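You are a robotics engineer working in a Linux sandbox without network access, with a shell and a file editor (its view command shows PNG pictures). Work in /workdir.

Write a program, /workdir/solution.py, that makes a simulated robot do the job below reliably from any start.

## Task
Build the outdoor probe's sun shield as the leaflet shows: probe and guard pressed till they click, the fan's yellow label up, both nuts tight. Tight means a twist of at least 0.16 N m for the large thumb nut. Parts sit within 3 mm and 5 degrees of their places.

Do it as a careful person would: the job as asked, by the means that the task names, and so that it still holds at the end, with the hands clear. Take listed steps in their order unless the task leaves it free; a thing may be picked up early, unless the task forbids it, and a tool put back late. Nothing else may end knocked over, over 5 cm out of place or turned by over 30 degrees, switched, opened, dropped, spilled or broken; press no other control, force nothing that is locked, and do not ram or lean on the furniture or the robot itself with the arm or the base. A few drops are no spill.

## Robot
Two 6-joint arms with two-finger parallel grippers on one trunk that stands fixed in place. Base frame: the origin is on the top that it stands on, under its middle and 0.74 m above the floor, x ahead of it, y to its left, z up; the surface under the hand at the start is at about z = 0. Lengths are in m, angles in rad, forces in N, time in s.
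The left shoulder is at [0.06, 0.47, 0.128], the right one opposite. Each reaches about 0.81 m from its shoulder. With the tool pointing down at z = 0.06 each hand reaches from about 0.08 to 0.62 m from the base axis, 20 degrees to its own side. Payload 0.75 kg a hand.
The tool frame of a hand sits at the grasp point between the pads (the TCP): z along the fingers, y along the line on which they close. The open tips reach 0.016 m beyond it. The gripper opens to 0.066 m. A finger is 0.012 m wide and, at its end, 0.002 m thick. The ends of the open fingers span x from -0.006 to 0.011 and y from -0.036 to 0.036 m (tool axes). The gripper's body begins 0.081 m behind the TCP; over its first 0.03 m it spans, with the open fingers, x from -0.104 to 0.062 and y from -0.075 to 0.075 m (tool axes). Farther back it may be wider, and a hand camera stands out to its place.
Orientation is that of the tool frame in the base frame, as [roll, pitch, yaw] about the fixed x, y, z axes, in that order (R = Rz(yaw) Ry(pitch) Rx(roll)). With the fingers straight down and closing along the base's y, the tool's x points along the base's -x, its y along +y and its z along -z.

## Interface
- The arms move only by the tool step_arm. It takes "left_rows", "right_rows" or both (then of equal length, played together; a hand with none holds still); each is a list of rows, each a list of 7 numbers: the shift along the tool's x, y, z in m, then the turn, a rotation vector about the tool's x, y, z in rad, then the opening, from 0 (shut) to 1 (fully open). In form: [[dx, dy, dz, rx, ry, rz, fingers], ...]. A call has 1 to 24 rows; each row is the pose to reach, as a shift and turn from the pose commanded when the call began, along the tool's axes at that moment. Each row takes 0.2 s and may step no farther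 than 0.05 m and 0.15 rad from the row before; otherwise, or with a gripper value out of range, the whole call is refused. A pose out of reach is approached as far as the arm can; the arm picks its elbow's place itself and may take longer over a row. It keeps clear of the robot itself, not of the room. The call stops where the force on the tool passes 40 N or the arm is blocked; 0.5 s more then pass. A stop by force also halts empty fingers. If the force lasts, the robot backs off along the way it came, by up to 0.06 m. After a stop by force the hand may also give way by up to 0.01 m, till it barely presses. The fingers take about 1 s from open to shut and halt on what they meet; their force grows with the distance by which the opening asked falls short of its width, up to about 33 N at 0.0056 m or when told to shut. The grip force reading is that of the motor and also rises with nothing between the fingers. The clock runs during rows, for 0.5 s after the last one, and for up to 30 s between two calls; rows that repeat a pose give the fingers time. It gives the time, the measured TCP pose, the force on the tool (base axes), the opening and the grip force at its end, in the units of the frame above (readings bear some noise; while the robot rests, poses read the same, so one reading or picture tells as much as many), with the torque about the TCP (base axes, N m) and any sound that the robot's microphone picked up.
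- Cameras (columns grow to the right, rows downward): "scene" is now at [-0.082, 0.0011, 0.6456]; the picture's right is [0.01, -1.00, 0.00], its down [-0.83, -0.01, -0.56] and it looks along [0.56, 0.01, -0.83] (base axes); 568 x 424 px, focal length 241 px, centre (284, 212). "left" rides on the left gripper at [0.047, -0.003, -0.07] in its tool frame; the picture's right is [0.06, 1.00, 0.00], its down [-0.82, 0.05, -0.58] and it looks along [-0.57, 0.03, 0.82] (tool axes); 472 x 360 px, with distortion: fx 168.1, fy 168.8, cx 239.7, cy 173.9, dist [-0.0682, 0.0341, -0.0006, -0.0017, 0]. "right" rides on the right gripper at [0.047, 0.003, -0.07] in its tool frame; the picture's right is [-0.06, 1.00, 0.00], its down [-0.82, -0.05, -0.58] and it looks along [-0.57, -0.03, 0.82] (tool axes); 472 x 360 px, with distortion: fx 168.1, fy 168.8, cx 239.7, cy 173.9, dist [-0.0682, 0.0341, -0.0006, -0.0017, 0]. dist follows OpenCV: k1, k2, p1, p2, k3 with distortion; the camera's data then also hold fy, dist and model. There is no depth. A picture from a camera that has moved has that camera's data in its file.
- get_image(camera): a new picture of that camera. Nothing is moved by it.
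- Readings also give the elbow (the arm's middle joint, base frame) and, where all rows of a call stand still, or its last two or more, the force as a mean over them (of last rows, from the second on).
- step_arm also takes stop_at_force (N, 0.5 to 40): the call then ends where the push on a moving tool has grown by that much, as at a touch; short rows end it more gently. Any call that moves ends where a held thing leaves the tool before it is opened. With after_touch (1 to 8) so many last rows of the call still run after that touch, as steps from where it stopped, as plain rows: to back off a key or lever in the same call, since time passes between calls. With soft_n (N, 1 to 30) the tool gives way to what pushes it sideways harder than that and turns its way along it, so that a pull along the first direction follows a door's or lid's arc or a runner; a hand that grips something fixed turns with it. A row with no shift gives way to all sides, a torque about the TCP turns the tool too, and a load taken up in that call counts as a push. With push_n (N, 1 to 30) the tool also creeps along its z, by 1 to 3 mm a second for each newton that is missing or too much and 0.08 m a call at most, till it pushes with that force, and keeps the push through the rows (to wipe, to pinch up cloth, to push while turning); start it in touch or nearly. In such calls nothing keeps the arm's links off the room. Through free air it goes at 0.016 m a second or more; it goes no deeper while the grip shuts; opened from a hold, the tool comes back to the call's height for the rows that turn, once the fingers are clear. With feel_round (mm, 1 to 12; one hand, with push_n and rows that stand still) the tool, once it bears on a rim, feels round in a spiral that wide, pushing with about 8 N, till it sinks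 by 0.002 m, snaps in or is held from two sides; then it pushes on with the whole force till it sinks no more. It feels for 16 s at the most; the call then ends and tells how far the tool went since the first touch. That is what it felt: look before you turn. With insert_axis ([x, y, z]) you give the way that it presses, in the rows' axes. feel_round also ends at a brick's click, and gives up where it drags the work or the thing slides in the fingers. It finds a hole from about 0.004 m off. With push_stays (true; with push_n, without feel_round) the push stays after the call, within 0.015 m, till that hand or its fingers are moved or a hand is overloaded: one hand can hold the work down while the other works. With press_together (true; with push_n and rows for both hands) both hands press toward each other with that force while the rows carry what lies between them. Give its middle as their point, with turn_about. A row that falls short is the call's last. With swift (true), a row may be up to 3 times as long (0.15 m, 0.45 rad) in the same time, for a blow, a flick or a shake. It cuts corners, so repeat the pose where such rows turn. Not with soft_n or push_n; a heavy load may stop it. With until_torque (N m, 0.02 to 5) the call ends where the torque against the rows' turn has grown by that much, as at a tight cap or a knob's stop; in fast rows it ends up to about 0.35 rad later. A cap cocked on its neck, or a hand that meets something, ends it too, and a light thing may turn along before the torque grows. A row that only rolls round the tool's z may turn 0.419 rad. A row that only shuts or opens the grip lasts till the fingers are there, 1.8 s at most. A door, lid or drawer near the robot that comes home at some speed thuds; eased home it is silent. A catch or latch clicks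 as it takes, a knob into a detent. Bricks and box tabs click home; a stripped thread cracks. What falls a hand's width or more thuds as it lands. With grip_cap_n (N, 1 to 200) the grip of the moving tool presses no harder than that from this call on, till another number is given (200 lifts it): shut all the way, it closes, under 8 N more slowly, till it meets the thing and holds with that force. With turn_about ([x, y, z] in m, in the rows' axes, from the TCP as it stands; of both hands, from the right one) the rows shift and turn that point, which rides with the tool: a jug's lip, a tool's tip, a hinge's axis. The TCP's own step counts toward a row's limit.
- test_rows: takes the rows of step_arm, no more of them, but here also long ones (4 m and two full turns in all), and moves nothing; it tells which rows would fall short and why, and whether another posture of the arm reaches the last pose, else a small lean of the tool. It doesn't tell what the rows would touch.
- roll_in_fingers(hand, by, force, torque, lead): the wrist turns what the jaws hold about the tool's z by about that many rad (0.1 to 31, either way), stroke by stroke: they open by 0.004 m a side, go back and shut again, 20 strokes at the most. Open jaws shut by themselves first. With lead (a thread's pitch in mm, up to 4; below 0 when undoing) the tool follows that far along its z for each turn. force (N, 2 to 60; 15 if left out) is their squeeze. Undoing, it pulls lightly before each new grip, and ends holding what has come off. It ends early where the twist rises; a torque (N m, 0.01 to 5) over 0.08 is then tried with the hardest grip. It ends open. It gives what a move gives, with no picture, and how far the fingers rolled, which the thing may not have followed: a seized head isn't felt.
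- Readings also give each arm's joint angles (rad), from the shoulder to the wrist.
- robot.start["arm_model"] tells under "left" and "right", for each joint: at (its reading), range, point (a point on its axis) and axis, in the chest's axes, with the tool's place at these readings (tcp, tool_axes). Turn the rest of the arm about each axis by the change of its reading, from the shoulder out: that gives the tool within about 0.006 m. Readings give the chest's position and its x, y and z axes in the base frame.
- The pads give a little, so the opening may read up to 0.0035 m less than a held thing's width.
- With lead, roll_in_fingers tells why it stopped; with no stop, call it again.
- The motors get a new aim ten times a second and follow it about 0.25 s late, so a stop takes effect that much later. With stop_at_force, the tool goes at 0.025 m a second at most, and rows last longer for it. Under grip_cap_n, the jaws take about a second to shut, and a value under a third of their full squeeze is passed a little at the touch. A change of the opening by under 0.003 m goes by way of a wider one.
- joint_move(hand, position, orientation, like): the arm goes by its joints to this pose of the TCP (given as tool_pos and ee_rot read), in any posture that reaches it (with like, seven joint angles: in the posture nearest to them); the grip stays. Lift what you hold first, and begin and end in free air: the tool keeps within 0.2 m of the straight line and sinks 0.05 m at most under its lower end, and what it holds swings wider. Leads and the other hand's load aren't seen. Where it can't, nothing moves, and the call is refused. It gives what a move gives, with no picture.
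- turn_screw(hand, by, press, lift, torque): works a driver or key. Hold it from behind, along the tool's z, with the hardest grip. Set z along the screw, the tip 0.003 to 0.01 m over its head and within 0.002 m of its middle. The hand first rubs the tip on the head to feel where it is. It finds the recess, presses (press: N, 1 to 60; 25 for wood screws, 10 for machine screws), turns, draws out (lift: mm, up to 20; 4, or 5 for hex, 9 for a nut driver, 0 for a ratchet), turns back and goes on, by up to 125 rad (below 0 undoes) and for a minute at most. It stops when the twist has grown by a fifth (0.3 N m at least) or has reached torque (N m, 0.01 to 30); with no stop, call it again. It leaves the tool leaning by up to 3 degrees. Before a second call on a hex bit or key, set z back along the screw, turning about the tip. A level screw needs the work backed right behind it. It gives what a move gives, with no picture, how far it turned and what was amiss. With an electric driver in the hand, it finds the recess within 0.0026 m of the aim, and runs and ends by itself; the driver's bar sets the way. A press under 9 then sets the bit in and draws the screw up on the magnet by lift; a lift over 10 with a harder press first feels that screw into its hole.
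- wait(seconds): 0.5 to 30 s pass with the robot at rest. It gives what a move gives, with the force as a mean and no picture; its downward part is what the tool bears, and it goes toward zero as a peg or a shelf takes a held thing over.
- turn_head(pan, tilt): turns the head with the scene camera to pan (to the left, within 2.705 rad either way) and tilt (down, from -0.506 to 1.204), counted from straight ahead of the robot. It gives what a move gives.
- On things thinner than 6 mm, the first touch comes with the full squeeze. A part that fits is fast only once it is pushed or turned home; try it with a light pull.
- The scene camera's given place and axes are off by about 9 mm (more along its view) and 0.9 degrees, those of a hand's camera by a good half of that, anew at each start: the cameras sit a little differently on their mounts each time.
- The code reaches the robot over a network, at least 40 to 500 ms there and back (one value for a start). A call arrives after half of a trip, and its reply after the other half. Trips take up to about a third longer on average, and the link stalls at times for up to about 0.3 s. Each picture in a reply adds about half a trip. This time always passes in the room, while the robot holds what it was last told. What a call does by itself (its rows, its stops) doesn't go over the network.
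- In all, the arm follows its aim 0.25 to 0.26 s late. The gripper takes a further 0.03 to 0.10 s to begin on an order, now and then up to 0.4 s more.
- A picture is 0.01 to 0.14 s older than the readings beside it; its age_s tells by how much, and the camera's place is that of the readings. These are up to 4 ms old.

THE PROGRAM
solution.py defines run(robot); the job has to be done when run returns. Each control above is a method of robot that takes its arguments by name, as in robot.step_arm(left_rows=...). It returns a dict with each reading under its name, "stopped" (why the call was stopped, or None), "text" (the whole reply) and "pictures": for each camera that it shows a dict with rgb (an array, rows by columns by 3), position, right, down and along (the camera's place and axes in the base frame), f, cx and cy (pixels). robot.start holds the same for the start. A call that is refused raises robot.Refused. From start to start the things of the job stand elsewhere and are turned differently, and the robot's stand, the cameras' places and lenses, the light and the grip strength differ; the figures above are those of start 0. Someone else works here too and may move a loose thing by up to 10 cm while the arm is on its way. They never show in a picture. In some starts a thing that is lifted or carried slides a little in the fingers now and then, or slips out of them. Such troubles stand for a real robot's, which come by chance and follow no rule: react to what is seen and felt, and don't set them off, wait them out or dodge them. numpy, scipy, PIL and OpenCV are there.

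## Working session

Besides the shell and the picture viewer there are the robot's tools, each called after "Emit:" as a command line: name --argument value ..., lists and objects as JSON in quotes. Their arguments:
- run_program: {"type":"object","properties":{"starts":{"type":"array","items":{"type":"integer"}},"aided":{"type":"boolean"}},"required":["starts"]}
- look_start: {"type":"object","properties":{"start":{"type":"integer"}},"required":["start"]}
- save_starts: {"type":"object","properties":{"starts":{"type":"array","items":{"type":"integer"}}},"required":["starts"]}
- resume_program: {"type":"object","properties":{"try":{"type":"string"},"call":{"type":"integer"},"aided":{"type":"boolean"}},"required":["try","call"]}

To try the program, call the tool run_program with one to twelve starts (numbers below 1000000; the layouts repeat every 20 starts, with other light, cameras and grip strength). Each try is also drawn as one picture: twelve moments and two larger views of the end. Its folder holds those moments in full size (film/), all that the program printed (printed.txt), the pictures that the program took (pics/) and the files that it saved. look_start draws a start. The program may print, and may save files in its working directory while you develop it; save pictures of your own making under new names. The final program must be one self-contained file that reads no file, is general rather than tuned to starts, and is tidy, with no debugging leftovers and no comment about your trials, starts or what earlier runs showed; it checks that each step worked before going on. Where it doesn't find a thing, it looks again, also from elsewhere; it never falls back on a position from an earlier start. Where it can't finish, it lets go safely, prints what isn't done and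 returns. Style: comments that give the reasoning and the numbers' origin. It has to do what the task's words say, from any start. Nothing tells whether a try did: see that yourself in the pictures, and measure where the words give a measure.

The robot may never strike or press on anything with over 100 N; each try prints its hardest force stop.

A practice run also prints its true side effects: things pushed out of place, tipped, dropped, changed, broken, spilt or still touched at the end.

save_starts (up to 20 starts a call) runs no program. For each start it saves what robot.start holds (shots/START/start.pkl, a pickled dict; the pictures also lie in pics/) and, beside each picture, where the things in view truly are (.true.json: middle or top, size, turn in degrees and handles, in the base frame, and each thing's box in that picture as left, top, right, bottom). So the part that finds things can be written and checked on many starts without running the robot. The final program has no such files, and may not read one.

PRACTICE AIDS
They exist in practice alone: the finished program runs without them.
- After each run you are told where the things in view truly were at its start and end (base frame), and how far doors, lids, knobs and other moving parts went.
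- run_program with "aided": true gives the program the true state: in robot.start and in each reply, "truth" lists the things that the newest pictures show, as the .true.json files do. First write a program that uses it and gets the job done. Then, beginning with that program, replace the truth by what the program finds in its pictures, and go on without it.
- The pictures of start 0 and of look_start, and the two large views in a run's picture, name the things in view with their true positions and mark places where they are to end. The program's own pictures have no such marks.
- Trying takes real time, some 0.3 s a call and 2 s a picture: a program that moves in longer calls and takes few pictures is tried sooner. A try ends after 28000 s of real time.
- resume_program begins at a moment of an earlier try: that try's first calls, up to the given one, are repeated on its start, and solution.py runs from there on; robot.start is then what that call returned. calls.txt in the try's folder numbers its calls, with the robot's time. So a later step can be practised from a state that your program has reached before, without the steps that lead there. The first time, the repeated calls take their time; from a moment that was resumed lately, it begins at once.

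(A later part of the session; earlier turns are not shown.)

```bash
cd /workdir; cat src/50_room.py src/60_finding.py
```

```text
# ----------------------------------------------------------------------------
# The shield as far as it is built
# ----------------------------------------------------------------------------

PLATE_THICKNESS, PLATE_TOP = 2.4 * MM, 14 * MM
THREAD_START = ROD_TOP - 6 * MM  # a nut drops this far down a rod before its thread takes


class Stack:
    """The foot and what is on it. The foot is loose, so its pose is measured afresh for each part."""

    def __init__(self):
        self.pose, self.measured = np.eye(4), False
        self.fitted = []  # parts, with poses in the foot's axes

    @property
    def position(self):
        return self.pose[:3, 3]

    @property
    def top(self):
        """How high the uppermost plate's face lies, at first the foot's."""
        return max([FOOT_TOP] + [part.position[2] + PLATE_TOP for part in self.fitted if part.kind in PLATES])

    @property
    def levels(self):
        """How high each rod is filled."""
        return [max([COLLAR_TOP, self.top] + [part.position[2] + part.kind.height for part in self.fitted
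                                              if length(part.position[:2] - rod) < MM]) for rod in RODS]

    def seat_of(self, kind, rod):
        """A part's place in the foot's axes, and how far above that it first meets what guides it."""
        level = THREAD_START if kind is NUT else self.levels[rod]
        if kind is PROBE:
            return upright(0, 0, SOCKET_TOP - 5.5 * MM), 5.5 * MM
        if kind is GUARD:
            return upright(0, 0, SOCKET_TOP + 19 * MM), 18.5 * MM
        if kind is FAN:
            return upright(0, 0, level), 10 * MM
        if kind in PLATES:
            return upright(0, 0, level + PLATE_THICKNESS - PLATE_TOP), ROD_TOP - level
        return upright(*RODS[rod], level), ROD_TOP - level

    def perches(self, kind):
        """For each guide, the poses in which such a part can have come to rest on it."""
        seats = [self.seat_of(kind, rod) for rod in range(1 + (kind in ON_RODS))]
        return [[shifted(self.pose @ seat, UP * height) for height in np.arange(0, entry + 2 * MM, 2 * MM)]
                for seat, entry in seats]

    def body(self):
        foot = [hoop(FOOT_RADIUS, 4 * MM), hoop(FOOT_RADIUS, FOOT_TOP), hoop(45 * MM, FOOT_TOP), hoop(10.5 * MM, SOCKET_TOP)]
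        return apply(self.pose, np.vstack(foot + [part.hull() for part in self.fitted]))

    def hull(self):
        rods = [hoop(3 * MM, height, rod) for rod in RODS for height in np.arange(ROD_TOP, FOOT_TOP, -8 * MM)]
        return np.vstack([self.body(), apply(self.pose, np.vstack(rods))])

    def rims(self, eye):
        """What shows of the stack however it is turned: the foot's rim and the uppermost plate's."""
        plates = [part for part in self.fitted if part.kind in PLATES]
        if not plates:
            return foot_rim(eye)
        top = plates[-1].position
        return np.vstack([clear_of(foot_rim(eye), eye, RING.radius + MM, plates[0].position[2], top[2] + PLATE_TOP),
                          moved(plate_rim(eye - top), pose(top))])

    def shape(self, eye):
        """The outline of the uppermost plate (at first of the foot), the rods and the spacers on them."""
        plates = [k for k, part in enumerate(self.fitted) if part.kind in PLATES]
        if plates:
            edges, above = self.fitted[plates[-1]].shape(eye), self.fitted[plates[-1] + 1:]
            for rod in RODS:
                edges = clear_of(edges, eye, 3.5 * MM, 0, ROD_TOP, rod)
            edges = np.vstack([edges] + [rod_shape(eye, rod, level + 2 * MM)
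                                         for rod, level in zip(RODS, self.levels) if level < ROD_TOP])
        else:
            edges, above = foot_shape(eye), self.fitted
        for part in sorted(above, key=lambda part: -length(part.position - eye)):
            edges = clear_of(edges, eye, part.kind.radius + MM, part.position[2],
                             part.position[2] + part.kind.height + MM, part.position[:2])
            if part.kind in (SHORT, NUT):
                edges = np.vstack([edges, clear_of(part.shape(eye), eye, 4 * MM, 0, ROD_TOP, part.position[:2])])
        return edges


# ----------------------------------------------------------------------------
# What is where, and ways for the hands that keep clear of it
# ----------------------------------------------------------------------------

def gap_to(points, boxes, enough=0.025):
    """The least distance from any of the points to any of the boxes, up to `enough`; below 0 inside."""
    points = points[np.all((points > boxes[:, 0].min(0) - enough) & (points < boxes[:, 1].max(0) + enough), 1)]
    beyond = np.maximum(boxes[:, 0] - points[:, None], points[:, None] - boxes[:, 1])
    return np.min(length(np.maximum(beyond, 0)) + np.minimum(beyond.max(2), 0), initial=enough)


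CELL = 2 * MM
TABLE = grid(np.arange(-15, 370) * CELL, np.arange(-280, 280) * CELL, [0]).reshape(385, 560, 3)  # all that is in reach
BODY_CORNERS = np.vstack([grid(*box.T) for box in BODY_BOXES])
TRUNK = np.vstack([hoop(np.interp(height, (0.05, 0.13), (0.052, 0.028)), height) for height in np.arange(0.005, 0.4, 0.015)])
RIM = np.vstack([grid(span(BOARD_HALF, 3 * MM), [BOARD_HALF, BOARD_HALF - 4 * MM], [BOARD_RIM]) @ rot_z(k * np.pi / 2)
                 for k in range(4)])


class Room:
    def __init__(self):
        self.stack, self.boards = Stack(), []
        self.loose, self.lost = [], []  # the parts still to go on; a lost one has its last known pose
        self.clutter = []  # spots where something else stands out, such as a board's own pegs and cups
        self.ruled_out = []  # spots where a part seemed to be and was not
        self.furniture = np.zeros((0, 3))
        self.changes = np.zeros(TABLE.shape[:2])  # for each cell, how new it looked at the last look round
        self.disturbed = False  # whether things may no longer be where they were seen

    def lose(self, part):
        self.loose = [other for other in self.loose if other is not part]
        self.lost.append(part)
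        self.disturbed = True

    def odds(self, part):
        """What speaks for a part being just so, in the measure of its likeness.

        What has fallen or was moved makes its place look new; what is not new stands upright.
        """
        others = self.loose + [Part(other.kind, self.stack.pose @ other.pose) for other in self.stack.fitted]
        taken = any(length(other.middle - part.middle) < 9 * MM and (other.kind in PLATES) == (part.kind in PLATES)
                    for other in others)
        return (0.5 * min(under(self.changes, part), 0.6) - 0.02 * part.tipped - 0.03 * (tilt_of(part.pose) > 45 * DEG)
                - 0.25 * sum(length(spot - part.middle) < 0.012 for spot in self.ruled_out) - taken)

    def inside_rim(self, points):
        """How far points lie inside the edge of a board; below 0 on the wood."""
        return np.max([BOARD_HALF - abs(apply(inverse(board), points)[..., :2]).max(-1) for board in self.boards], 0, initial=-1)

    def ground(self, points):
        """How high the wood, a board or a loose plate lies below these points."""
        heights = BOARD_FLOOR * (self.inside_rim(points) > 0)
        for part in self.loose:
            if part.kind in PLATES:
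                heights = np.maximum(heights, (part.position[2] + PLATE_TOP) * (part.gap_to(points) < -5 * MM))
        return heights

    def on_ground(self, point):
        return upright(*point[:2], self.ground(point))

    def obstacles(self, but=None):
        pegs = [hoop(7 * MM, 15 * MM, spot[:2]) for spot in self.clutter
                if self.inside_rim(spot) > 0.015 and all(part.gap_to(spot) > 0 for part in self.loose)]
        return np.vstack([TRUNK, self.furniture, self.stack.hull()] + [apply(board, RIM) for board in self.boards]
                         + pegs + [part.hull() for part in self.loose if part is not but])

    @staticmethod
    def gaps(points, poses, opening, load=None):
        """The least gaps on these poses: at the fingers with their load, and at the hand's body."""
        near = np.vstack([apply(inverse(T), points[length(points - apply(T, -0.06 * UP)) < 0.18]) for T in poses])
        at_fingers = gap_to(near, finger_boxes(opening))
        at_body = min(gap_to(near, BODY_BOXES), min(apply(T, BODY_CORNERS)[:, 2].min() for T in poses) - BOARD_FLOOR)
        if load is not None:
            kind, hold = load
            near = apply(inverse(hold), near)
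            at_fingers = min(at_fingers, gap_to(np.c_[length(near[:, :2]), near[:, 2]],
                                                np.array([[(-1, 0), (kind.radius, kind.height)]])))
        return np.array([at_fingers, at_body])

    @staticmethod
    def forearm_clear(arm, points, T):
        return length(points[points[:, 2] > 0.08, None] - arm.forearm(T)).min() > 0.05

    def ease(self, arm, points, poses, opening, margin=8 * MM):
        """How well a straight way down suits an arm (more is better), or None if it cannot go it.

        The hand's body has to keep the margin: it sways by some millimetres on the way up.
        """
        # Within 3 cm of its full stretch the arm does not follow small steps.
        if not (arm.reaches(poses[0], 0.03) and arm.reaches(poses[-1], 0.02)):
            return None
        gaps = self.gaps(points, poses + [shifted(poses[-1], UP * rise) for rise in np.arange(0.02, 0.13, 0.02)], opening)
        if gaps[0] < 0 or gaps[1] < margin or not self.forearm_clear(arm, points, poses[0]):
            return None
        return (np.minimum(gaps, (6 * MM, 20 * MM)) @ (2, 1) + 0.3 * min(arm.spare_reach(poses[-1]), 0.045)
                - 1.5 * MM * abs(arm.joints_for(poses[0])[5]))

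    def travel(self, arm, goal):
        """Up, across and down to the goal, crossing at the lowest height that keeps 2 cm from everything.

        The way always ends sinking by more than the joints' slack, so the hand is ready to sink on.
        """
        def gap_along(*poses):
            fine = [poses[0]] + [T for a, b in zip(poses, poses[1:]) for T in arm.line(a, b, 0.015)]
            return max(0.0, self.gaps(points, fine, arm.opening if arm.load else max(arm.opening, arm.fingers),
                                      arm.load and (arm.load.kind, arm.hold)).min())

        if arm.adrift:
            arm.anchor()
        points, ways = self.obstacles(), []
        hanging = Part(arm.load.kind, arm.hold).hull() if arm.load else PINCH[None]
        lowest = apply(goal, PINCH)[2] + 0.02
        for height in sorted({max(lowest, height) for height in (0.07, 0.11, 0.15, 0.19, 0.22)}):
            up, over = arm.raised(arm.goal, height), arm.raised(goal, height)
            if all(gap_along(low, high) > 0 or gap_along(low) < MM for low, high in ((arm.goal, up), (goal, over))):
                across = arm.sweep(up, over)
                gap = min([gap_along(up, *across)] + [apply(T, hanging)[:, 2].min() - BOARD_RIM for T in across])
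                ways.append((gap, arm.line(arm.goal, up, 0.025) + across + arm.line(over, goal, 0.02)))
                if ways[-1][0] >= 0.02:
                    break
        gap, way = max(ways, key=lambda way: way[0], default=(0, None))
        if gap < 6 * MM:
            raise Setback("there is no free way for the hand")
        arm.trim = np.zeros(3)
        if not arm.play(way[:-1] + [between(way[-2], goal, 0.7), goal]):
            self.disturbed = True
            raise Setback("the arm was stopped on its way")
        arm.trim = -arm.miss(goal)


# ----------------------------------------------------------------------------
# Finding things in pictures
# ----------------------------------------------------------------------------

FIXED = 1e-4  # the spread of what is known


def tints(rgb):
    """Green over red and green over blue, as logarithms, so whatever the brightness.

    They are about (-0.2, 0.3) on the wood, (0.3, 0.2) on the boards, (0, 0) on white and grey
    things and (-0.3, 0.9) on brass, bronze and the fan's label.
    """
    logs = np.log(rgb + 8)
    return logs[..., 1] - logs[..., 0], logs[..., 1] - logs[..., 2]


def is_black(rgb):
    return rgb.max(-1) < 70


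def is_dark(rgb):
    return rgb.max(-1) < 90  # a black part's gloss lifts it to about 80


def is_golden(rgb):
    return tints(rgb)[1] > 0.55


def is_silvery(rgb):
    return (rgb[..., 2] > 90) & (abs(rgb[..., 0] - rgb[..., 2]) < 0.25 * rgb[..., 1]) & (tints(rgb)[0] < 0.15)


# A small part's telling colour, and where on the part to look for it.
COLOURS = {SHORT: (is_dark, hoop(4 * MM, 10 * MM)), PROBE: (is_dark, hoop(3.5 * MM, 14 * MM)),
           GUARD: (is_golden, hoop(3 * MM, 14 * MM)), NUT: (is_golden, hoop(8 * MM, 12 * MM)),
           FAN: (is_black, hoop(19 * MM, 10 * MM)), LONG: (is_silvery, hoop(4.8 * MM, 38 * MM)),
           **{kind: (is_silvery, hoop(48 * MM, 13 * MM)) for kind in PLATES}}
# By outline and colour together most parts score 0.6 to 1, a far one 0.4, and other things up to 0.55.
FAINTLY_LIKE, SURELY_LIKE = 0.3, 0.6


def nearest_views(views, point, count=4):
    seeing = [view for view in views if apply(inverse(view.place()), point)[2] > 0.04 and view.shows(view.project(point), 12)]
    return sorted(seeing, key=lambda view: length(view.place()[:3, 3] - point))[:count]


def search(views, shape, places, half=0.0, step=MM):
    """How well an outline shows (0 to 1) at the best pose in a square round any of these, and that pose.

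    Near views count most, and the coarser the step the less exactly the edges need to lie.
    """
    shifts, cameras = grid(span(half, step), span(half, step), [0]), [inverse(view.place()) for view in views]
    scores, weights = np.zeros((len(places), len(shifts))), np.full((len(places), 1), 1e-9)
    for k, place in enumerate(places):
        for view, camera in zip(views, cameras):
            eye = inverse(camera @ place)[:3, 3]
            gap = max(1.2, 0.7 * step * view.focal[0] / length(eye))
            scores[k] += edge_score(view, camera @ place, shape(eye), shifts @ camera[:3, :3].T, gap) / length(eye) ** 2
            weights[k] += 1 / length(eye) ** 2
    which, where = np.unravel_index(np.argmax(scores / weights), scores.shape)
    return (scores / weights).max(), shifted(places[which], shifts[where])


def settle(views, shape, guesses, spread, reaches=(3, 2, 1.5, 1.5)):
    """Fit a thing from each of these poses; gives the best share of its outline and that pose."""
    bodies = [Body(guess, spread) for guess in guesses]
    shares = [fit([sight(view, shape, body) for view in views], [body.change], reaches) for body in bodies]
    return max(shares), bodies[np.argmax(shares)].pose


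def turned(place, period, step):
    """This pose turned about its own z, in steps through one period."""
    return [place @ upright(0, 0, 0, yaw) for yaw in np.arange(0, (period or step) - 1e-6, step)]


def find_discs(scene, shape, count, apart_from=()):
    """The places where a large round outline shows best in the picture of the whole table."""
    found = [search([scene], shape, [pose(middle)], 0.04, 2.5 * MM) for middle in TABLE[35::40, 20::40].reshape(-1, 3)]
    places = list(apart_from)
    for _, place in sorted(found, key=lambda option: -option[0]):
        if all(apart(place, other)[0] > 0.09 for other in places):
            places.append(place)
    return places[len(apart_from):][:count]


def find_boards(scene):
    green = tints(sample(scene.rgb, scene.project(TABLE + UP * BOARD_FLOOR)))[0] > 0.15
    boards = []
    for contour in cv2.findContours(green.astype(np.uint8), cv2.RETR_EXTERNAL, cv2.CHAIN_APPROX_SIMPLE)[0]:
        middle, sides, angle = cv2.minAreaRect(TABLE[contour[:, 0, 1], contour[:, 0, 0], :2].astype(np.float32))
        if np.allclose(sides, 2 * BOARD_HALF, rtol=0.12):
            boards.append(upright(*middle, 0, angle * DEG))
    return boards


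def find_open_table(scene):
    """The cells of the wood and the boards, with all that they enclose; the rest is furniture."""
    plan = sample(scene.rgb, scene.project(TABLE))
    green, yellow = tints(plan)
    plain = ((green > 0.15) | (yellow - green > 0.3)) & ~is_black(plan) | (length(TABLE) < 0.085)  # the trunk is known
    plain = cv2.medianBlur(plain.astype(np.uint8), 7)
    labels, _ = ndimage.label(cv2.morphologyEx(plain, cv2.MORPH_OPEN, np.ones((5, 5))))
    return ndimage.binary_fill_holes(labels == np.argmax(np.bincount(labels[labels > 0])))


def furniture_round(open_table):
    """Points on the furniture that borders the open table.

    Straight ahead stands the leaflet, 0.27 m high and leaning back by 1 in 4. Nothing else is
    higher than the basket, whose wall flares by 2 cm up to its rim at 0.086 m.
    """
    outside = cv2.morphologyEx((~open_table).astype(np.uint8), cv2.MORPH_OPEN, np.ones((9, 9))) > 0
    ahead = outside & (TABLE[..., 0] > 0.4) & (TABLE[..., 0] < 0.66) & (abs(TABLE[..., 1] - 0.1) < 0.35)
    away = ndimage.distance_transform_edt(~(outside & ~ahead)) * CELL
    edge = TABLE[ahead & ~ndimage.binary_erosion(ahead)][::4]
    return np.vstack([edge + (height / 4, 0, height) for height in np.arange(0, 0.28, 0.015)]
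                     + [TABLE[abs(away - height / 4.3) < CELL / 2][::3] + UP * height for height in np.linspace(0.011, 0.086, 6)]
                     + [TABLE[::8, ::8][away[::8, ::8] < 0.015] + UP * 0.086])


def oddness(view, points):
    """How much the picture differs there from what surrounds it."""
    plain = cv2.medianBlur(view.rgb.astype(np.uint8), 31).astype(np.float32)
    odd = np.tanh(length(np.log((view.rgb + 10) / (plain + 10))))
    return cv2.GaussianBlur(np.sqrt(sample(odd, view.project(points))), (0, 0), 2)


def holeness(view, points):
    """How much it looks like a dark hole in a bright ring: a long spacer's sides mirror the table."""
    ring = (abs(length(grid(span(3, 1), span(3, 1))) - 4.8 * MM / CELL) < 0.5).reshape(7, 7).astype(np.uint8)
    blue = sample(view.rgb[..., 2].copy(), view.project(points))
    return np.clip((cv2.erode(blue, ring) - blue) / 60, 0, 1)


def newness(view, points):
    """How far the picture lies outside what the earlier one from there showed within a pixel."""
    pixels, then = view.project(points), view.earlier.project(points)
    now, before = sample(np.log(view.rgb + 10), pixels), np.log(view.earlier.rgb + 10)
    both = view.shows(pixels) & view.earlier.shows(then)
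    now -= np.median((now - sample(before, then))[both], 0)  # exposure differs from picture to picture
    low, high = (sample(bound(before, np.ones((3, 3))), then) for bound in (cv2.erode, cv2.dilate))
    return np.tanh(8 * length(now - np.clip(now, low - 0.03, high + 0.03))) * both


def plan_of(views, measure, heights):
    """For each cell of the table, a measure taken at its height; the nearer a view, the more it counts."""
    points, total, weights = TABLE + np.multiply.outer(heights, UP), np.zeros(TABLE.shape[:2]), 1e-9
    for view in views:
        seen = apply(inverse(view.place()), points)
        weight = view.shows(view.pixels(seen)) * (seen[..., 2] > 0.04) / (seen ** 2).sum(-1)
        total, weights = total + weight * measure(view, points), weights + weight
    return total / weights


def under(plan, part):
    """The mean of a plan over the inner part of what a part covers."""
    cells = ((part.middle + 0.65 * (part.hull() - part.middle) - TABLE[0, 0]) / CELL)[:, :2]
    return ndimage.map_coordinates(plan, cells.T, order=1).mean()


def peaks_of(plan, allowed, least, count):
    peaks = (plan == ndimage.maximum_filter(plan, 9)) & (plan > least) & allowed
    return list(TABLE[peaks][np.argsort(-plan[peaks])[:count]])


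def odd_spots(views, allowed):
    return peaks_of(plan_of(views, oddness, 12 * MM), allowed, 0.55, 45)


def long_spacer_spots(views, allowed):
    return peaks_of(plan_of(views, holeness, LONG.height + BOARD_FLOOR / 2), allowed, 0.2, 8)


def guess_at(views, kind, places, half):
    """How much what lies near one of these poses looks like a part of this kind, and its pose if so."""
    score, place = search(views, kind.shape, places, half, max(1.2 * MM, min(kind.radius / 10, half)))
    has_colour, patch = COLOURS[kind]
    shares = [(has_colour(sample(view.rgb, pixels)) & view.shows(pixels)).mean()
              for view in views for pixels in [view.project(apply(place, patch))]]
    return score + 0.3 * np.average(shares, weights=[apart(view.place(), place)[0] ** -2 for view in views]), place


def best_matches(views, places, kinds):
    """Give each of these kinds to the place that looks most like it."""
    guesses = []
    for place in places:
        for kind in set(kinds):
            near = nearest_views(views, apply(place, UP * kind.height), 3)
            if near:
                guesses.append((*guess_at(near, kind, turned(place, kind.period, 15 * DEG), max(5 * MM, 0.6 * kind.radius)),
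                                kind))
    parts, missing = [], list(kinds)
    for score, place, kind in sorted(guesses, key=lambda guess: -guess[0]):
        if score > FAINTLY_LIKE and kind in missing and all(part.gap_to(place[:3, 3]) > kind.radius / 2 for part in parts):
            parts.append(Part(kind, place))
            missing.remove(kind)
    return parts


def find_small_parts(views, room, allowed, kinds):
    """The best matches for these kinds, and the spots where something else stands out."""
    odd = odd_spots(views, allowed)
    parts = best_matches(views, map(room.on_ground, odd), [kind for kind in kinds if kind is not LONG])
    views = [view.without(part.hull() for part in parts) for view in views]  # their holes would pass for a long spacer's
    parts += best_matches(views, map(room.on_ground, long_spacer_spots(views, allowed)), [LONG] * kinds.count(LONG))
    return parts, [spot for spot in odd if all(part.gap_to(spot) > 0.01 for part in parts)]


def name_plates(views, places, kinds):
    """The rings show a wide bore; of the other two, the roof has the lighter middle."""
    def wide_bore(place):
        return search(nearest_views(views, place[:3, 3]), lambda eye: circle(25 * MM, 14 * MM, 30, DULLER), [place])[0]

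    def lightness(place):
        return np.mean([sample(view.rgb, view.project(apply(place, hoop(8 * MM, 14 * MM))))[:, 2]
                        for view in nearest_views(views, place[:3, 3])])

    rings = kinds.count(RING)
    places = sorted(places, key=wide_bore, reverse=True)
    places[rings:] = sorted(places[rings:], key=lightness)
    return [Part(kind, search(nearest_views(views, place[:3, 3]), kind.shape, turned(place, np.pi, 3 * DEG))[1])
            for kind, place in zip(sorted(kinds, key=PLATES.index), places)]


def ways_to_lie(kind, ground):
    """For each tilt at which such a part can have come to rest on this place, its poses."""
    step = 30 * DEG if kind in PLATES else 12 * DEG
    return [[turn @ kind.resting(tilt) for turn in turned(ground, 2 * np.pi if np.sin(tilt) > 0.1 else kind.period, step)]
            for tilt in kind.tilts]


def match_fallen(views, kind, choices, half, odds):
    """Scores and parts, for one that may have about any pose in these lists.

    Each of the best guesses is fitted as it lies, and also free to lean on something, which is rarer.
    """
    def rated(score, place):
        return score + odds(Part(kind, place)), Part(kind, place)

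    guesses, matches = [], []
    for places in choices:
        near = nearest_views(views, Part(kind, places[0]).middle)
        if near:
            guesses.append((*rated(*guess_at(near, kind, places, half)), near))
    for _, guess, near in sorted(guesses, key=lambda guess: -guess[0])[:10]:
        for rarity, rise, tilt in ((0.0, FIXED, FIXED), (0.04, 4 * MM, 0.2)):
            place = settle(near, kind.shape, [guess.pose], [5 * MM, 5 * MM, rise, tilt, tilt, 0.15],
                           (8, 6, 4, 3, 2, 1.5) if kind in PLATES else (3, 2.5, 2, 1.5))[1]
            score, place = guess_at(near, kind, turned(place, kind.period * (kind in PLATES), 3 * DEG), 0.0)
            matches.append(rated(score - rarity, place))
    return matches
```

```bash
cd /workdir; cat src/65_survey.py
```

```text
# ----------------------------------------------------------------------------
# Looking round: what is where, and how the arms' readings err
# ----------------------------------------------------------------------------

# Where the hands look from (fingertips' x and y, heading, lean): above the rods' height, so that
# between them they see the whole table within reach, nearly every place from two sides or more.
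LOOKOUTS = {"left": [(0.32, 0.28, 120, 12), (0.27, 0.29, 80, 10), (0.36, 0.32, 30, 12), (0.37, 0.40, 5, 12),
                     (0.31, 0.27, -60, 15), (0.36, 0.28, -120, 12), (0.46, 0.16, -15, 20), (0.44, 0.02, -80, 20),
                     (0.29, 0.04, -50, 20), (0.20, 0.06, -110, 15), (0.22, 0.19, -175, 12)],
            "right": [(0.30, -0.22, -75, 10), (0.37, -0.29, 10, 12), (0.50, -0.29, -5, 25), (0.56, -0.22, 25, 30),
                      (0.42, -0.10, 35, 22), (0.28, -0.28, 90, 12), (0.31, -0.13, 75, 20), (0.19, -0.14, 120, 15),
                      (0.23, -0.26, 175, 12)]}
OVER_RODS = ROD_TOP + 0.03


class Surveyor:
    def __init__(self, robot):
        self.robot = robot
        self.arms = self.left, self.right = Arm(robot, "left"), Arm(robot, "right")
        self.room = Room()
        self.head = None  # the scene camera's pose
        self.open_table = None  # the cells on which parts can lie
        self.first_views, self.stack_view = [], None  # the table at first, and the stack before the part in hand
        self.rounds = 0  # how often the table was searched for the part in hand

    def park(self, arm):
        """Straight ahead of its own shoulder, an arm is out of the other's way and out of sight."""
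        rest = pose(SHOULDER[arm.side] + (0.28, 0, 0.11), hand_rotation(0))
        if apart(arm.goal, rest)[0] > 0.04:
            self.room.travel(arm, rest)

    def go(self, arm, goal):
        self.park(self.right if arm is self.left else self.left)
        self.room.travel(arm, goal)

    def look_from_head(self):
        for arm in self.arms:
            self.park(arm)
        if self.head is None:
            self.robot.turn_head(pan=0.0, tilt=1.1)  # the whole table is then in the picture
        picture = self.robot.get_image(camera="scene")["pictures"]["scene"]
        if self.head is None:
            axes = np.c_[picture["right"], picture["down"], picture["along"]]
            self.head = Body(pose(picture["position"], rot_exp(rot_log(axes))), [0.012] * 3 + [0.9 * DEG] * 3)
        return View(picture, lambda: self.head.pose, [self.head.change])

    def look_round(self, aside=0.0):
        """The scene camera's view, and both hands' views turned aside by this much."""
        scene, views = self.look_from_head(), []
        for arm in (self.right, self.left):
            own = []
            for x, y, heading, lean in LOOKOUTS[arm.side]:
                arm.fingers = WIDEST
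                self.go(arm, arm.raised(pinching((x, y, ROD_TOP), heading * DEG + aside, lean * DEG), OVER_RODS))
                own.append(arm.look())
                if len(own) == len(LOOKOUTS[arm.side]) - 2 and not self.first_views:  # the fingers show against the room
                    arm.grip(0.02, rest=2)
                    arm.measure_mount([own[-1], arm.look()])
            for view in own:
                arm.hide_fingers(view)
            views += own
        return scene, views

    def calibrate(self, scene, views, landmarks):
        """Learn the cameras' and arms' errors from (shape, rough pose) pairs; gives their true poses.

        The scene camera puts things up to 3 cm off and a wrist may be 7 degrees off, which makes
        some 25 pixels in the near views. These come first, the farther ones once all is close.
        """
        def sightings(within):
            return [sight(view, shape, body) for (shape, _), body in zip(landmarks, bodies) for view in views + [scene]
                    if view is scene or apart(view.place(), body.pose)[0] < within]

        bodies = [Body(place, [0.03, 0.03, 1e-5, 1e-5, 1e-5, 0.05 if shape is board_shape else FIXED])
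                  for shape, place in landmarks]
        unknowns = [body.change for body in bodies] + [self.head.change] + [arm.errors for arm in self.arms]
        fit(sightings(0.45), unknowns, (28, 24, 20, 16, 12, 8, 5))
        fit(sightings(0.6), unknowns, (8, 6, 4, 3))
        unknowns += [arm.mount.change for arm in self.arms] + [view.unknowns[-1] for view in views]
        share = fit(sightings(0.6) + self.left.of_fingers + self.right.of_fingers, unknowns, (3, 2, 1.5))
        for arm in self.arms:
            arm.goal = arm.pose_at(arm.wanted)
        if share < 0.6:
            raise Setback("the pictures do not agree with each other")
        return [levelled(body.pose, body.guess[2, 3]) for body in bodies]

    def make_out(self, scene, views, kinds):
        """Fill the room with the boards, the foot, the furniture and the loose parts of these kinds."""
        room, plate_kinds = self.room, [kind for kind in kinds if kind in PLATES]
        room.boards = find_boards(scene)
        foot = find_discs(scene, foot_rim, 1)
        plates = [room.on_ground(place[:3, 3]) for place in find_discs(scene, plate_rim, len(plate_kinds), foot)]
        foot, *places = self.calibrate(scene, views, [(foot_rim, foot[0])] + [(plate_rim, place) for place in plates]
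                                       + [(board_shape, board) for board in room.boards])
        plates, room.boards = places[:len(plates)], places[len(plates):]
        self.turn_stack(views, foot)
        room.loose = name_plates(views + [scene], plates, plate_kinds)

        plain = find_open_table(scene)
        room.furniture = furniture_round(plain)
        off_robot = (length(TABLE) > 0.056) & ((TABLE[..., 0] > 0.23) | (abs(TABLE[..., 1]) < 0.36))  # its bases are black
        self.open_table = ndimage.binary_erosion(plain, iterations=3) & off_robot
        uncovered = np.all([length((TABLE - thing.position)[..., :2]) > FOOT_RADIUS for thing in room.loose + [room.stack]], 0)
        small, room.clutter = find_small_parts(views, room, self.open_table & uncovered,
                                               [kind for kind in kinds if kind not in PLATES])
        room.loose, self.first_views = room.loose + small, views
        missing = list(kinds)
        for part in room.loose:
            missing.remove(part.kind)
        for kind in missing:
            room.lose(Part(kind, room.stack.pose))

    def turn_stack(self, views, place):
        """Put the stack there, turned as its rods show; they keep their numbers."""
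        stack = self.room.stack
        turns = turned(upright(*place[:2, 3], 0, yaw_of(stack.pose) - np.pi / 2), np.pi, 2 * DEG)
        stack.pose = search(nearest_views(views, place[:3, 3] + UP * 0.06), stack.shape, turns)[1]

    def measure_stack(self, view):
        """Gives whether the stack shows within a centimetre of where it was."""
        stack = self.room.stack
        turns = [stack.pose @ upright(0, 0, 0, yaw) for yaw in span(12 * DEG, 2 * DEG)]
        share, place = settle([view], stack.shape, [stack.pose, search([view], stack.shape, turns, 0.01)[1]],
                              [2 * MM, 2 * MM, 0.1 * MM, FIXED, FIXED, 0.04], (5, 3, 2, 1.5))
        if share > 0.4:
            stack.pose = levelled(place, 0.0)
        return share > 0.4

    def look_at_stack(self, aside=0.0, height=OVER_RODS):
        """From above the rods' tops and square to their line, both stand clear between the fingers."""
        arm, stack = self.left, self.room.stack
        bearing = arm.bearing(stack.position)
        heading = bearing + wrap(yaw_of(stack.pose) + np.pi / 2 - bearing, np.pi) + aside
        arm.fingers = WIDEST
        self.go(arm, arm.raised(pinching(stack.position + rot_z(heading) @ (-0.015, 0, 0), heading, 12 * DEG), height))
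        view = arm.look()
        stack.measured = self.measure_stack(view)
        return view

    def look_again(self):
        """See what is still where it was, and seek the rest all over the table, each time from elsewhere."""
        room = self.room
        scene, views = self.look_round((0.0, 0.3, -0.3)[self.rounds % 3])
        self.rounds += 1
        self.find_stack_and_boards(scene, views)
        views += [self.look_at_stack(aside, OVER_RODS + 0.02 * bool(aside)) for aside in (0.6, -0.6, 0.0)]
        self.take_stock(views)
        for part in list(room.lost):
            self.seek(part, views, scene)
        room.disturbed = False

    def find_stack_and_boards(self, scene, views):
        room, stack, flat = self.room, self.room.stack, [0.02, 0.02, FIXED, FIXED, FIXED, 0.05]
        fits = [settle(nearest_views(views, place[:3, 3], 6), stack.rims, [place], flat, (8, 5, 3, 2))
                for place in [stack.pose] + find_discs(scene, stack.rims, 1)]
        self.turn_stack(views, fits[int(fits[1][0] > fits[0][0] + 0.15)][1])
        room.boards = [levelled(settle(views + [scene], board_shape, [board], flat, (8, 5, 3, 2))[1], 0.0)
                       for board in room.boards]

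    def take_stock(self, views):
        """Note where table and stack (in the last view) have changed, and which parts have gone from there."""
        room, stack = self.room, self.room.stack
        for view, earlier in zip(views, self.first_views):
            view.earlier = earlier
        views[-1].earlier = self.stack_view or views[-1]
        beside = [view.without([stack.body()]) for view in views[:len(self.first_views)]]
        room.changes = np.where(length(TABLE - stack.position) < FOOT_RADIUS, plan_of(views[-1:], newness, stack.top + 7 * MM),
                                plan_of(beside, newness, room.ground(TABLE) + 7 * MM))
        for part in room.loose:
            near = nearest_views(beside, part.middle, 3)
            if near and under(room.changes, part) > 0.3 and guess_at(near, part.kind, [part.pose], 2.4 * MM)[0] < SURELY_LIKE:
                room.lose(part)

    def on_stack(self, part, views, half):
        """Matches for a part on a rod, in the middle or where the top looks new."""
        room, stack, kind = self.room, self.room.stack, part.kind
        top, new = length(TABLE - stack.position) < FOOT_RADIUS, cv2.GaussianBlur(room.changes, (0, 0), 2)
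        spots = [stack.position] if kind in PLATES else peaks_of(new, top, 0.1, 8)
        spots += [part.middle] * int(part.gap_to(stack.position) < FOOT_RADIUS - kind.radius)
        ways = [way for spot in spots for way in ways_to_lie(kind, upright(*spot[:2], stack.top))]
        return (match_fallen(views, kind, stack.perches(kind), 1.2 * MM, lambda found: room.odds(found) + 0.1)
                + match_fallen(views, kind, ways, half, room.odds))

    def on_table(self, part, views, scene, half):
        room, kind = self.room, part.kind
        known = [room.stack.body()] + [other.hull() for other in room.loose if (other.kind in PLATES) == (kind in PLATES)]
        views, standing = [view.without(known) for view in views], []
        if kind in PLATES:
            steps = span(2 * half * bool(scene), 2 * half)
            spots = list(part.middle + grid(steps, steps, [0]))
            spots += [place[:3, 3] for place in find_discs(scene.without(known), plate_rim, 2)] if scene else []
        else:
            allowed = self.open_table & (part.gap_to(TABLE) < (1.0 if scene else 0.11))
            standing = (long_spacer_spots if kind is LONG else odd_spots)(views, allowed)
            new = cv2.GaussianBlur(room.changes, (0, 0), 2) if scene else 1.0
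            spots = [part.middle] + peaks_of(new * plan_of(views, oddness, room.ground(TABLE) + 7 * MM), allowed, 0.1, 25 if scene else 8)
        ways = [way for spot in spots for way in ways_to_lie(kind, room.on_ground(spot))]
        ways += [ways_to_lie(kind, room.on_ground(spot))[0] for spot in standing]
        return match_fallen(views, kind, ways, half, room.odds)

    def seek(self, part, views, scene=None):
        """Look for a lost part, lying any way round: near where it last was, or with a scene everywhere.

        From afar the best match is worth a closer look; from close by it has to be a good one.
        """
        room, kind = self.room, part.kind
        half = 0.066 if kind in PLATES else max(5 * MM, 0.6 * kind.radius, 0.25 * kind.height)
        matches = self.on_table(part, views, scene, half)
        if scene or part.gap_to(room.stack.position) < FOOT_RADIUS:
            matches += self.on_stack(part, views, half)
        score, found = max(matches, key=lambda match: match[0], default=(0, None))
        if score < (FAINTLY_LIKE if scene else SURELY_LIKE):
            return False
        if length(found.middle - part.middle) > 0.02:
            part.failed, part.examined = [], False
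        part.pose = found.pose
        room.lost.remove(part)
        room.loose.append(part)
        return True
```

```bash
cd /workdir; cat src/70_handling.py
```

```text
# ----------------------------------------------------------------------------
# Taking parts up and setting them down
# ----------------------------------------------------------------------------

PLAY, LEAST_PLAY = 11 * MM, 6 * MM  # how much wider than a part the fingers open round it
HOVER = 22 * MM  # how far above a part's top they stop for a look
# Leaning farther, the hand's body would meet the table; from one end to the other is a quarter turn.
ANY_LEAN = np.array([30, 20, 40, 10, 0, 50, -20, -30, -40]) * DEG
ON_EDGE = 66 * DEG  # a ring that is let go at this tilt falls right way up


def column(T, lowest, highest):
    """Poses straight above this one, about a centimetre apart."""
    return [shifted(T, UP * height) for height in np.linspace(lowest, highest, 2 + int((highest - lowest) / 0.012))]


def ways_to_hold(hold, place, period):
    """The tool's poses that bring a held part to this place, however it is turned about its axis."""
    return [turn @ inverse(hold) for turn in turned(place, 2 * np.pi, period or 15 * DEG)]


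class Grasp:
    """Fingertips round one of a part's grips; the hand is turned from the part's yaw, and leans.

    It also rolls to meet a tipped part squarely. One that lies on its side may be taken by its ends.
    """

    def __init__(self, part, grip, turn, lean, play):
        self.part, self.turn, self.lean = part, turn, lean
        slant = np.arcsin(min(1.0, abs(hand_rotation(self.heading)[:, 1] @ part.pose[:3, 2])))
        self.endwise, self.roll = slant > 45 * DEG, min(slant, np.pi / 2 - slant)
        self.aside, self.height, self.width = (0.0, part.kind.height / 2, part.kind.height) if self.endwise else grip
        self.opening = self.width + play

    @property
    def heading(self):
        return yaw_of(self.part.pose) + self.turn

    @property
    def pose(self):
        hand, axis = hand_rotation(self.heading, self.lean), self.part.pose[:3, 2]
        along = axis * (axis @ hand[:, 1])
        closing = unit(along if self.endwise else hand[:, 1] - along)
        hand = rot_exp(unit(np.cross(hand[:, 1], closing)) * self.roll) @ hand
        return pose(self.part.position + closing * self.aside + axis * self.height - hand @ PINCH, hand)

    def hold_from(self, tool):
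        """The part's pose in the tool's axes, once the jaws have centred it and squared it up."""
        hold, grip = inverse(tool) @ self.part.pose, apply(inverse(self.part.pose) @ self.pose, PINCH)
        squared = unit(hold[:3, 2] * ((0, 1, 0) if self.endwise else (1, 0, 1)))
        turn = rot_exp(np.cross(hold[:3, 2], squared)) @ hold[:3, :3]
        return pose(apply(hold, grip) * (1, 0, 1) - turn @ grip, turn)

    def doubt(self):
        """What counts against it, in the measure of Room.ease; endless if the part itself is in the way."""
        kind = self.part.kind
        if self.roll > (35 if kind in PLATES else 25) * DEG:
            return np.inf
        from_above = -self.pose[:3, 2] @ self.part.pose[:3, 2]
        if kind in PLATES and (abs(from_above) if kind is RING else from_above) < 0.6:
            return np.inf
        failures = sum(abs(wrap(self.heading - heading, np.pi)) < 20 * DEG for heading in self.part.failed)
        aslant = np.arccos(min(1.0, abs(from_above))) * (kind in (RING, DECK))
        second_best = 0.012 if self.endwise else 2 * abs(self.height - kind.grips[0, 1])
        return 0.02 * failures + 0.05 * (aslant + self.roll) + second_best


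class Handler(Surveyor):
    def carry(self, arm, goal):
        try:
            self.go(arm, goal)
        finally:
            self.check_load(arm)

    def check_load(self, arm):
        if arm.opening < 0.6 * arm.width:
            part = arm.load
            part.pose = arm.pose @ arm.hold
            self.room.lose(part)
            self.let_go(arm, arm.width + LEAST_PLAY, 0.02)  # the fingers may have shut on a rod instead
            raise Setback(f"the {part.kind.name} has slipped out of the fingers")

    def best_grasp(self, arm, part, leans, suits, play=PLAY, beside=()):
        """The roomiest grasp whose hold suits what is to come, or None."""
        points = np.vstack([self.room.obstacles(but=part), *(other.hull() for other in beside)])
        hover, options = part.hull()[:, 2].max() + HOVER, []
        grips = [grip for grip in part.kind.grips if part.tipped or abs(grip[1] - part.kind.grips[0, 1]) < 5 * MM]
        for rank, lean in enumerate(leans):
            for grip in grips:
                for turn in np.arange(0, 2 * np.pi, part.square_on or 15 * DEG):
                    grasp = Grasp(part, grip, turn, lean, play)
                    if grasp.doubt() < np.inf:
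                        way = column(grasp.pose, 0, hover - apply(grasp.pose, PINCH)[2])
                        ease = self.room.ease(arm, points, way, grasp.opening, play - 3 * MM)
                        options += [] if ease is None else [(ease - 3 * MM * rank - grasp.doubt(), grasp)]
        unsuited = []
        for _, grasp in sorted(options, key=lambda option: -option[0]):
            hold = grasp.hold_from(grasp.pose)
            telling = hold if part.kind.period else hold[:, 2:]  # how a round part is turned makes no odds
            if not any(np.allclose(telling, other, atol=MM) for other in unsuited) and suits(hold):
                return grasp
            unsuited.append(telling)
        return None

    def locate(self, part, view):
        """Measure a loose part from close by; gives whether it is still there."""
        kind, spread = part.kind, [3 * MM, 3 * MM, 0.4 * MM, FIXED, FIXED, 0.1 if part.kind.period or part.tipped else FIXED]
        share, place = settle([view], kind.shape, [search([view], kind.shape, [part.pose], 8 * MM)[1]], spread)
        if kind in PLATES:  # from afar its rod holes may have been mistaken
            share, place = settle([view], kind.shape, [place, search([view], kind.shape, turned(place, np.pi, DEG))[1]], spread)
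            place = min(turned(place, 2 * np.pi, np.pi), key=lambda turn: apart(turn, part.pose)[1])
        # On the wood the guard shows faintly; less will do once a part was examined from three sides.
        if share < (0.3 if part.examined else 0.55):
            return False
        part.pose = place
        return True

    def examine(self, arm, part):
        """Look at a part's place from three sides: it may have been moved, or lean, or have fallen over."""
        room, points, views = self.room, self.room.obstacles(), []
        for heading in arm.bearing(part.middle) + np.array([-70, 0, 70]) * DEG:
            for height in part.middle[2] + np.array([0.06, 0.1, 0.14, 0.18]):
                goal = arm.raised(pinching(part.middle, heading, 20 * DEG), height)
                if room.gaps(points, column(goal, 0, 0.1), WIDEST).min() > 0.015 and room.forearm_clear(arm, points, goal):
                    arm.fingers = WIDEST
                    self.go(arm, goal)
                    views.append(arm.look())
                    break
        room.lose(part)
        if len(part.failed) < 4 and self.seek(part, views):
            part.examined, room.disturbed = True, False
        else:  # perhaps something else was mistaken for it
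            room.ruled_out.append(part.middle)
            part.failed = part.failed[-1:]

    def take(self, arm, grasp):
        part, kind, planned = grasp.part, grasp.part.kind, grasp.pose
        part.failed.append(grasp.heading)  # till it has worked
        hover, points = arm.raised(planned, part.hull()[:, 2].max() + HOVER), self.room.obstacles(but=part)
        # Wide open, as far as there is room, the fingers hide least.
        arm.fingers = max(np.linspace(WIDEST, grasp.opening, 5),
                          key=lambda opening: min(self.room.gaps(points, column(hover, 0, 0.13), opening)[0], 8 * MM))
        self.go(arm, hover)
        if not self.locate(part, arm.look()):
            self.examine(arm, part)
            raise Setback(f"the {kind.name} is not as it was")
        if apart(planned, grasp.pose)[1] > 15 * DEG:
            raise Setback(f"the {kind.name} is turned otherwise than it seemed")
        arm.fingers = grasp.opening
        if arm.sink_to(grasp.pose) or length(arm.miss(grasp.pose)) < 2 * MM:
            arm.shut()
        if part.gap_to(self.room.stack.position) < FOOT_RADIUS + 5 * MM:
            self.room.stack.measured = False
        if not -4 * MM < arm.opening - grasp.width < 2 * MM:  # the pads give by up to 3.5 mm
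            self.let_go(arm, grasp.opening, kind.height + 0.01)
            self.examine(arm, part)
            raise Setback(f"the fingers do not get hold of the {kind.name}")
        arm.load, arm.width, arm.hold = part, grasp.width, grasp.hold_from(arm.pose)
        self.room.loose.remove(part)

    def measure_hold(self, arm, view):
        """See how the load sits in the fingers, then hide it in the view. Gives whether it showed."""
        def fitted(looseness, reaches):
            swing = Body(np.eye(4), looseness * np.array([0.6 * MM, 0.5 * MM, 2 * MM, droop, 0.08, 0.04]))
            sighting = Sighting(view, kind.shape, lambda: inverse(arm.mount.pose) @ plumb @ swing.pose @ hold, [swing.change])
            return fit([sighting], [swing.change], reaches), plumb @ swing.pose @ hold

        # What slides in the fingers stays between them, goes mostly up or down, and swings about their tips.
        plumb = pose(PINCH, rot_y(np.arctan2(-arm.goal[2, 0], -arm.goal[2, 2])))
        kind, hold, droop = arm.load.kind, inverse(plumb) @ arm.hold, 0.05 if arm.load.kind in PLATES else 0.02
        firm, slid = fitted(1, (3, 2, 1.5, 1.5)), fitted(2, (16, 12, 9, 6, 4, 3, 2, 1.5))
        share, hold = slid if slid[0] > firm[0] + 0.08 else firm
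        if share > 0.4:
            arm.hold = hold
        view.hide(Part(kind, inverse(arm.mount.pose) @ arm.hold).hull())
        return share > 0.4

    def let_go(self, arm, opening, away, toward=UP):
        """Open, and draw the fingers straight away, slowly at first."""
        arm.load = None
        arm.grip(opening)
        clear = shifted(arm.goal, toward * 0.012)
        arm.play(arm.line(arm.goal, clear, 4 * MM) + arm.line(clear, arm.raised(shifted(arm.goal, toward * away)), 0.015))

    def free_places(self, kind, tilt):
        """Level places with room round them, from which the left hand can take such a part by its upper end."""
        room, points = self.room, self.room.obstacles()
        radius = max(kind.radius, kind.height / 2 * np.sin(tilt))
        spots = np.array([spot for spot in TABLE[::5, ::5][self.open_table[::5, ::5]]
                          if abs(room.inside_rim(spot)) > radius + 0.012 and spot[0] > 0.1])
        gaps = KDTree(points[:, :2]).query(spots[:, :2])[0] - radius
        awkward = sum(np.maximum(length((spots - shoulder)[:, :2]) - 0.5, 0) for shoulder in SHOULDER.values())
        awkward += 2 * np.maximum(0.18 - length(spots), 0)  # close to the trunk
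        tried, places = [], []
        for k in np.argsort(0.15 * awkward - np.minimum(gaps, 0.045)):
            if gaps[k] > 0.008 and len(tried) < 12 and len(places) < 20 and all(length(spots[k] - spot) > 0.04 for spot in tried):
                tried.append(spots[k])
                for ground in turned(room.on_ground(spots[k]), 2 * np.pi if tilt else kind.square_on, (30 if tilt else 15) * DEG):
                    part = Part(kind, ground @ kind.resting(tilt))
                    if tilt == ON_EDGE or self.best_grasp(self.left, part, [ANY_LEAN.max()] if tilt else kind.leans[:1],
                                                          lambda hold: hold[2, 2] < -0.6):
                        places.append(part.pose)
        return places

    def choices_of_places(self, kind):
        """Upright if it can be; else a quarter turn from that, so that the next hold gets it there."""
        yield self.free_places(kind, 0.0)
        yield self.free_places(kind, ON_EDGE if kind in PLATES else np.pi / 2)

    def best_way_down(self, arm, kind, hold, places):
        """The tool's pose that puts a part so held on the first of these places that it can."""
        points, opening = self.room.obstacles(), (kind.height if abs(hold[1, 2]) > 0.7 else kind.width) + PLAY
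        for place in places:
            goals = [goal for goal in ways_to_hold(hold, place, Part(kind, place).square_on)
                     if goal[2, 2] < -0.2 and abs(goal[2, 1]) < 0.35]
            eases = [(self.room.ease(arm, points, column(goal, 0, 0.04), opening) or 0) - 0.02 * abs(goal[2, 1])
                     for goal in goals]
            if max(eases, default=0) > 0.025:
                return goals[np.argmax(eases)]
        return None

    def set_down(self, arm, places):
        room, kind = self.room, arm.load.kind
        goal = self.best_way_down(arm, kind, arm.hold, places)
        if goal is None:
            raise Setback(f"there is no room to set the {kind.name} down")
        place = goal @ arm.hold
        self.carry(arm, shifted(goal, UP * 0.025))
        self.measure_hold(arm, arm.look())
        point, truer = arm.hold[:3, 3], place @ inverse(arm.hold)
        if room.ease(arm, room.obstacles(), column(truer, 0, 0.025), arm.width + PLAY) is not None:
            goal = truer
        goal = shifted(goal, place[:3, 3] - apply(goal, point))
        arm.sink_to(goal, point, 0.4 * MM)
        self.check_load(arm)
        if arm.miss(goal, point)[2] > 8 * MM:
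            arm.rise(0.02)
            room.furniture, room.disturbed = np.vstack([room.furniture, place[:3, 3]]), True
            raise Setback(f"something is in the way of the {kind.name}")
        place = shifted(place, arm.miss(goal, point) * (1, 1, 0))
        if kind in PLATES and tilt_of(place) > 45 * DEG:  # it falls toward the hand, and off the fingers as they go
            self.let_go(arm, arm.width + LEAST_PLAY, 0.1, -arm.goal[:3, 2])
            place = room.on_ground(place[:3, 3] - 0.035 * unit(place[:3, 2] * (1, 1, 0)))
        else:
            self.let_go(arm, arm.width + PLAY, kind.height + 0.01)
        room.loose.append(Part(kind, place))
        return room.loose[-1]

    def move_nearer(self, parts):
        """Put one of these parts where and how the left hand can take it better; gives that one."""
        kind = parts[0].kind
        for places in self.choices_of_places(kind):
            for play, part in itertools.product((PLAY, LEAST_PLAY), parts):
                for arm in sorted(self.arms, key=lambda arm: length(part.position - SHOULDER[arm.side])):
                    grasp = self.best_grasp(arm, part, ANY_LEAN,
                                            lambda hold: self.best_way_down(arm, kind, hold, places) is not None, play)
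                    if grasp:
                        self.take(arm, grasp)
                        return self.set_down(arm, places)
        self.room.ruled_out.append(parts[0].middle)  # perhaps something else was mistaken for it
        self.room.lose(parts[0])
        raise Setback(f"no hand can take the {kind.name}")

    def free_hands(self):
        for arm in self.arms:
            if arm.load:
                self.check_load(arm)
                for places in self.choices_of_places(arm.load.kind):
                    if self.best_way_down(arm, arm.load.kind, arm.hold, places) is not None:
                        break
                self.set_down(arm, places)
```

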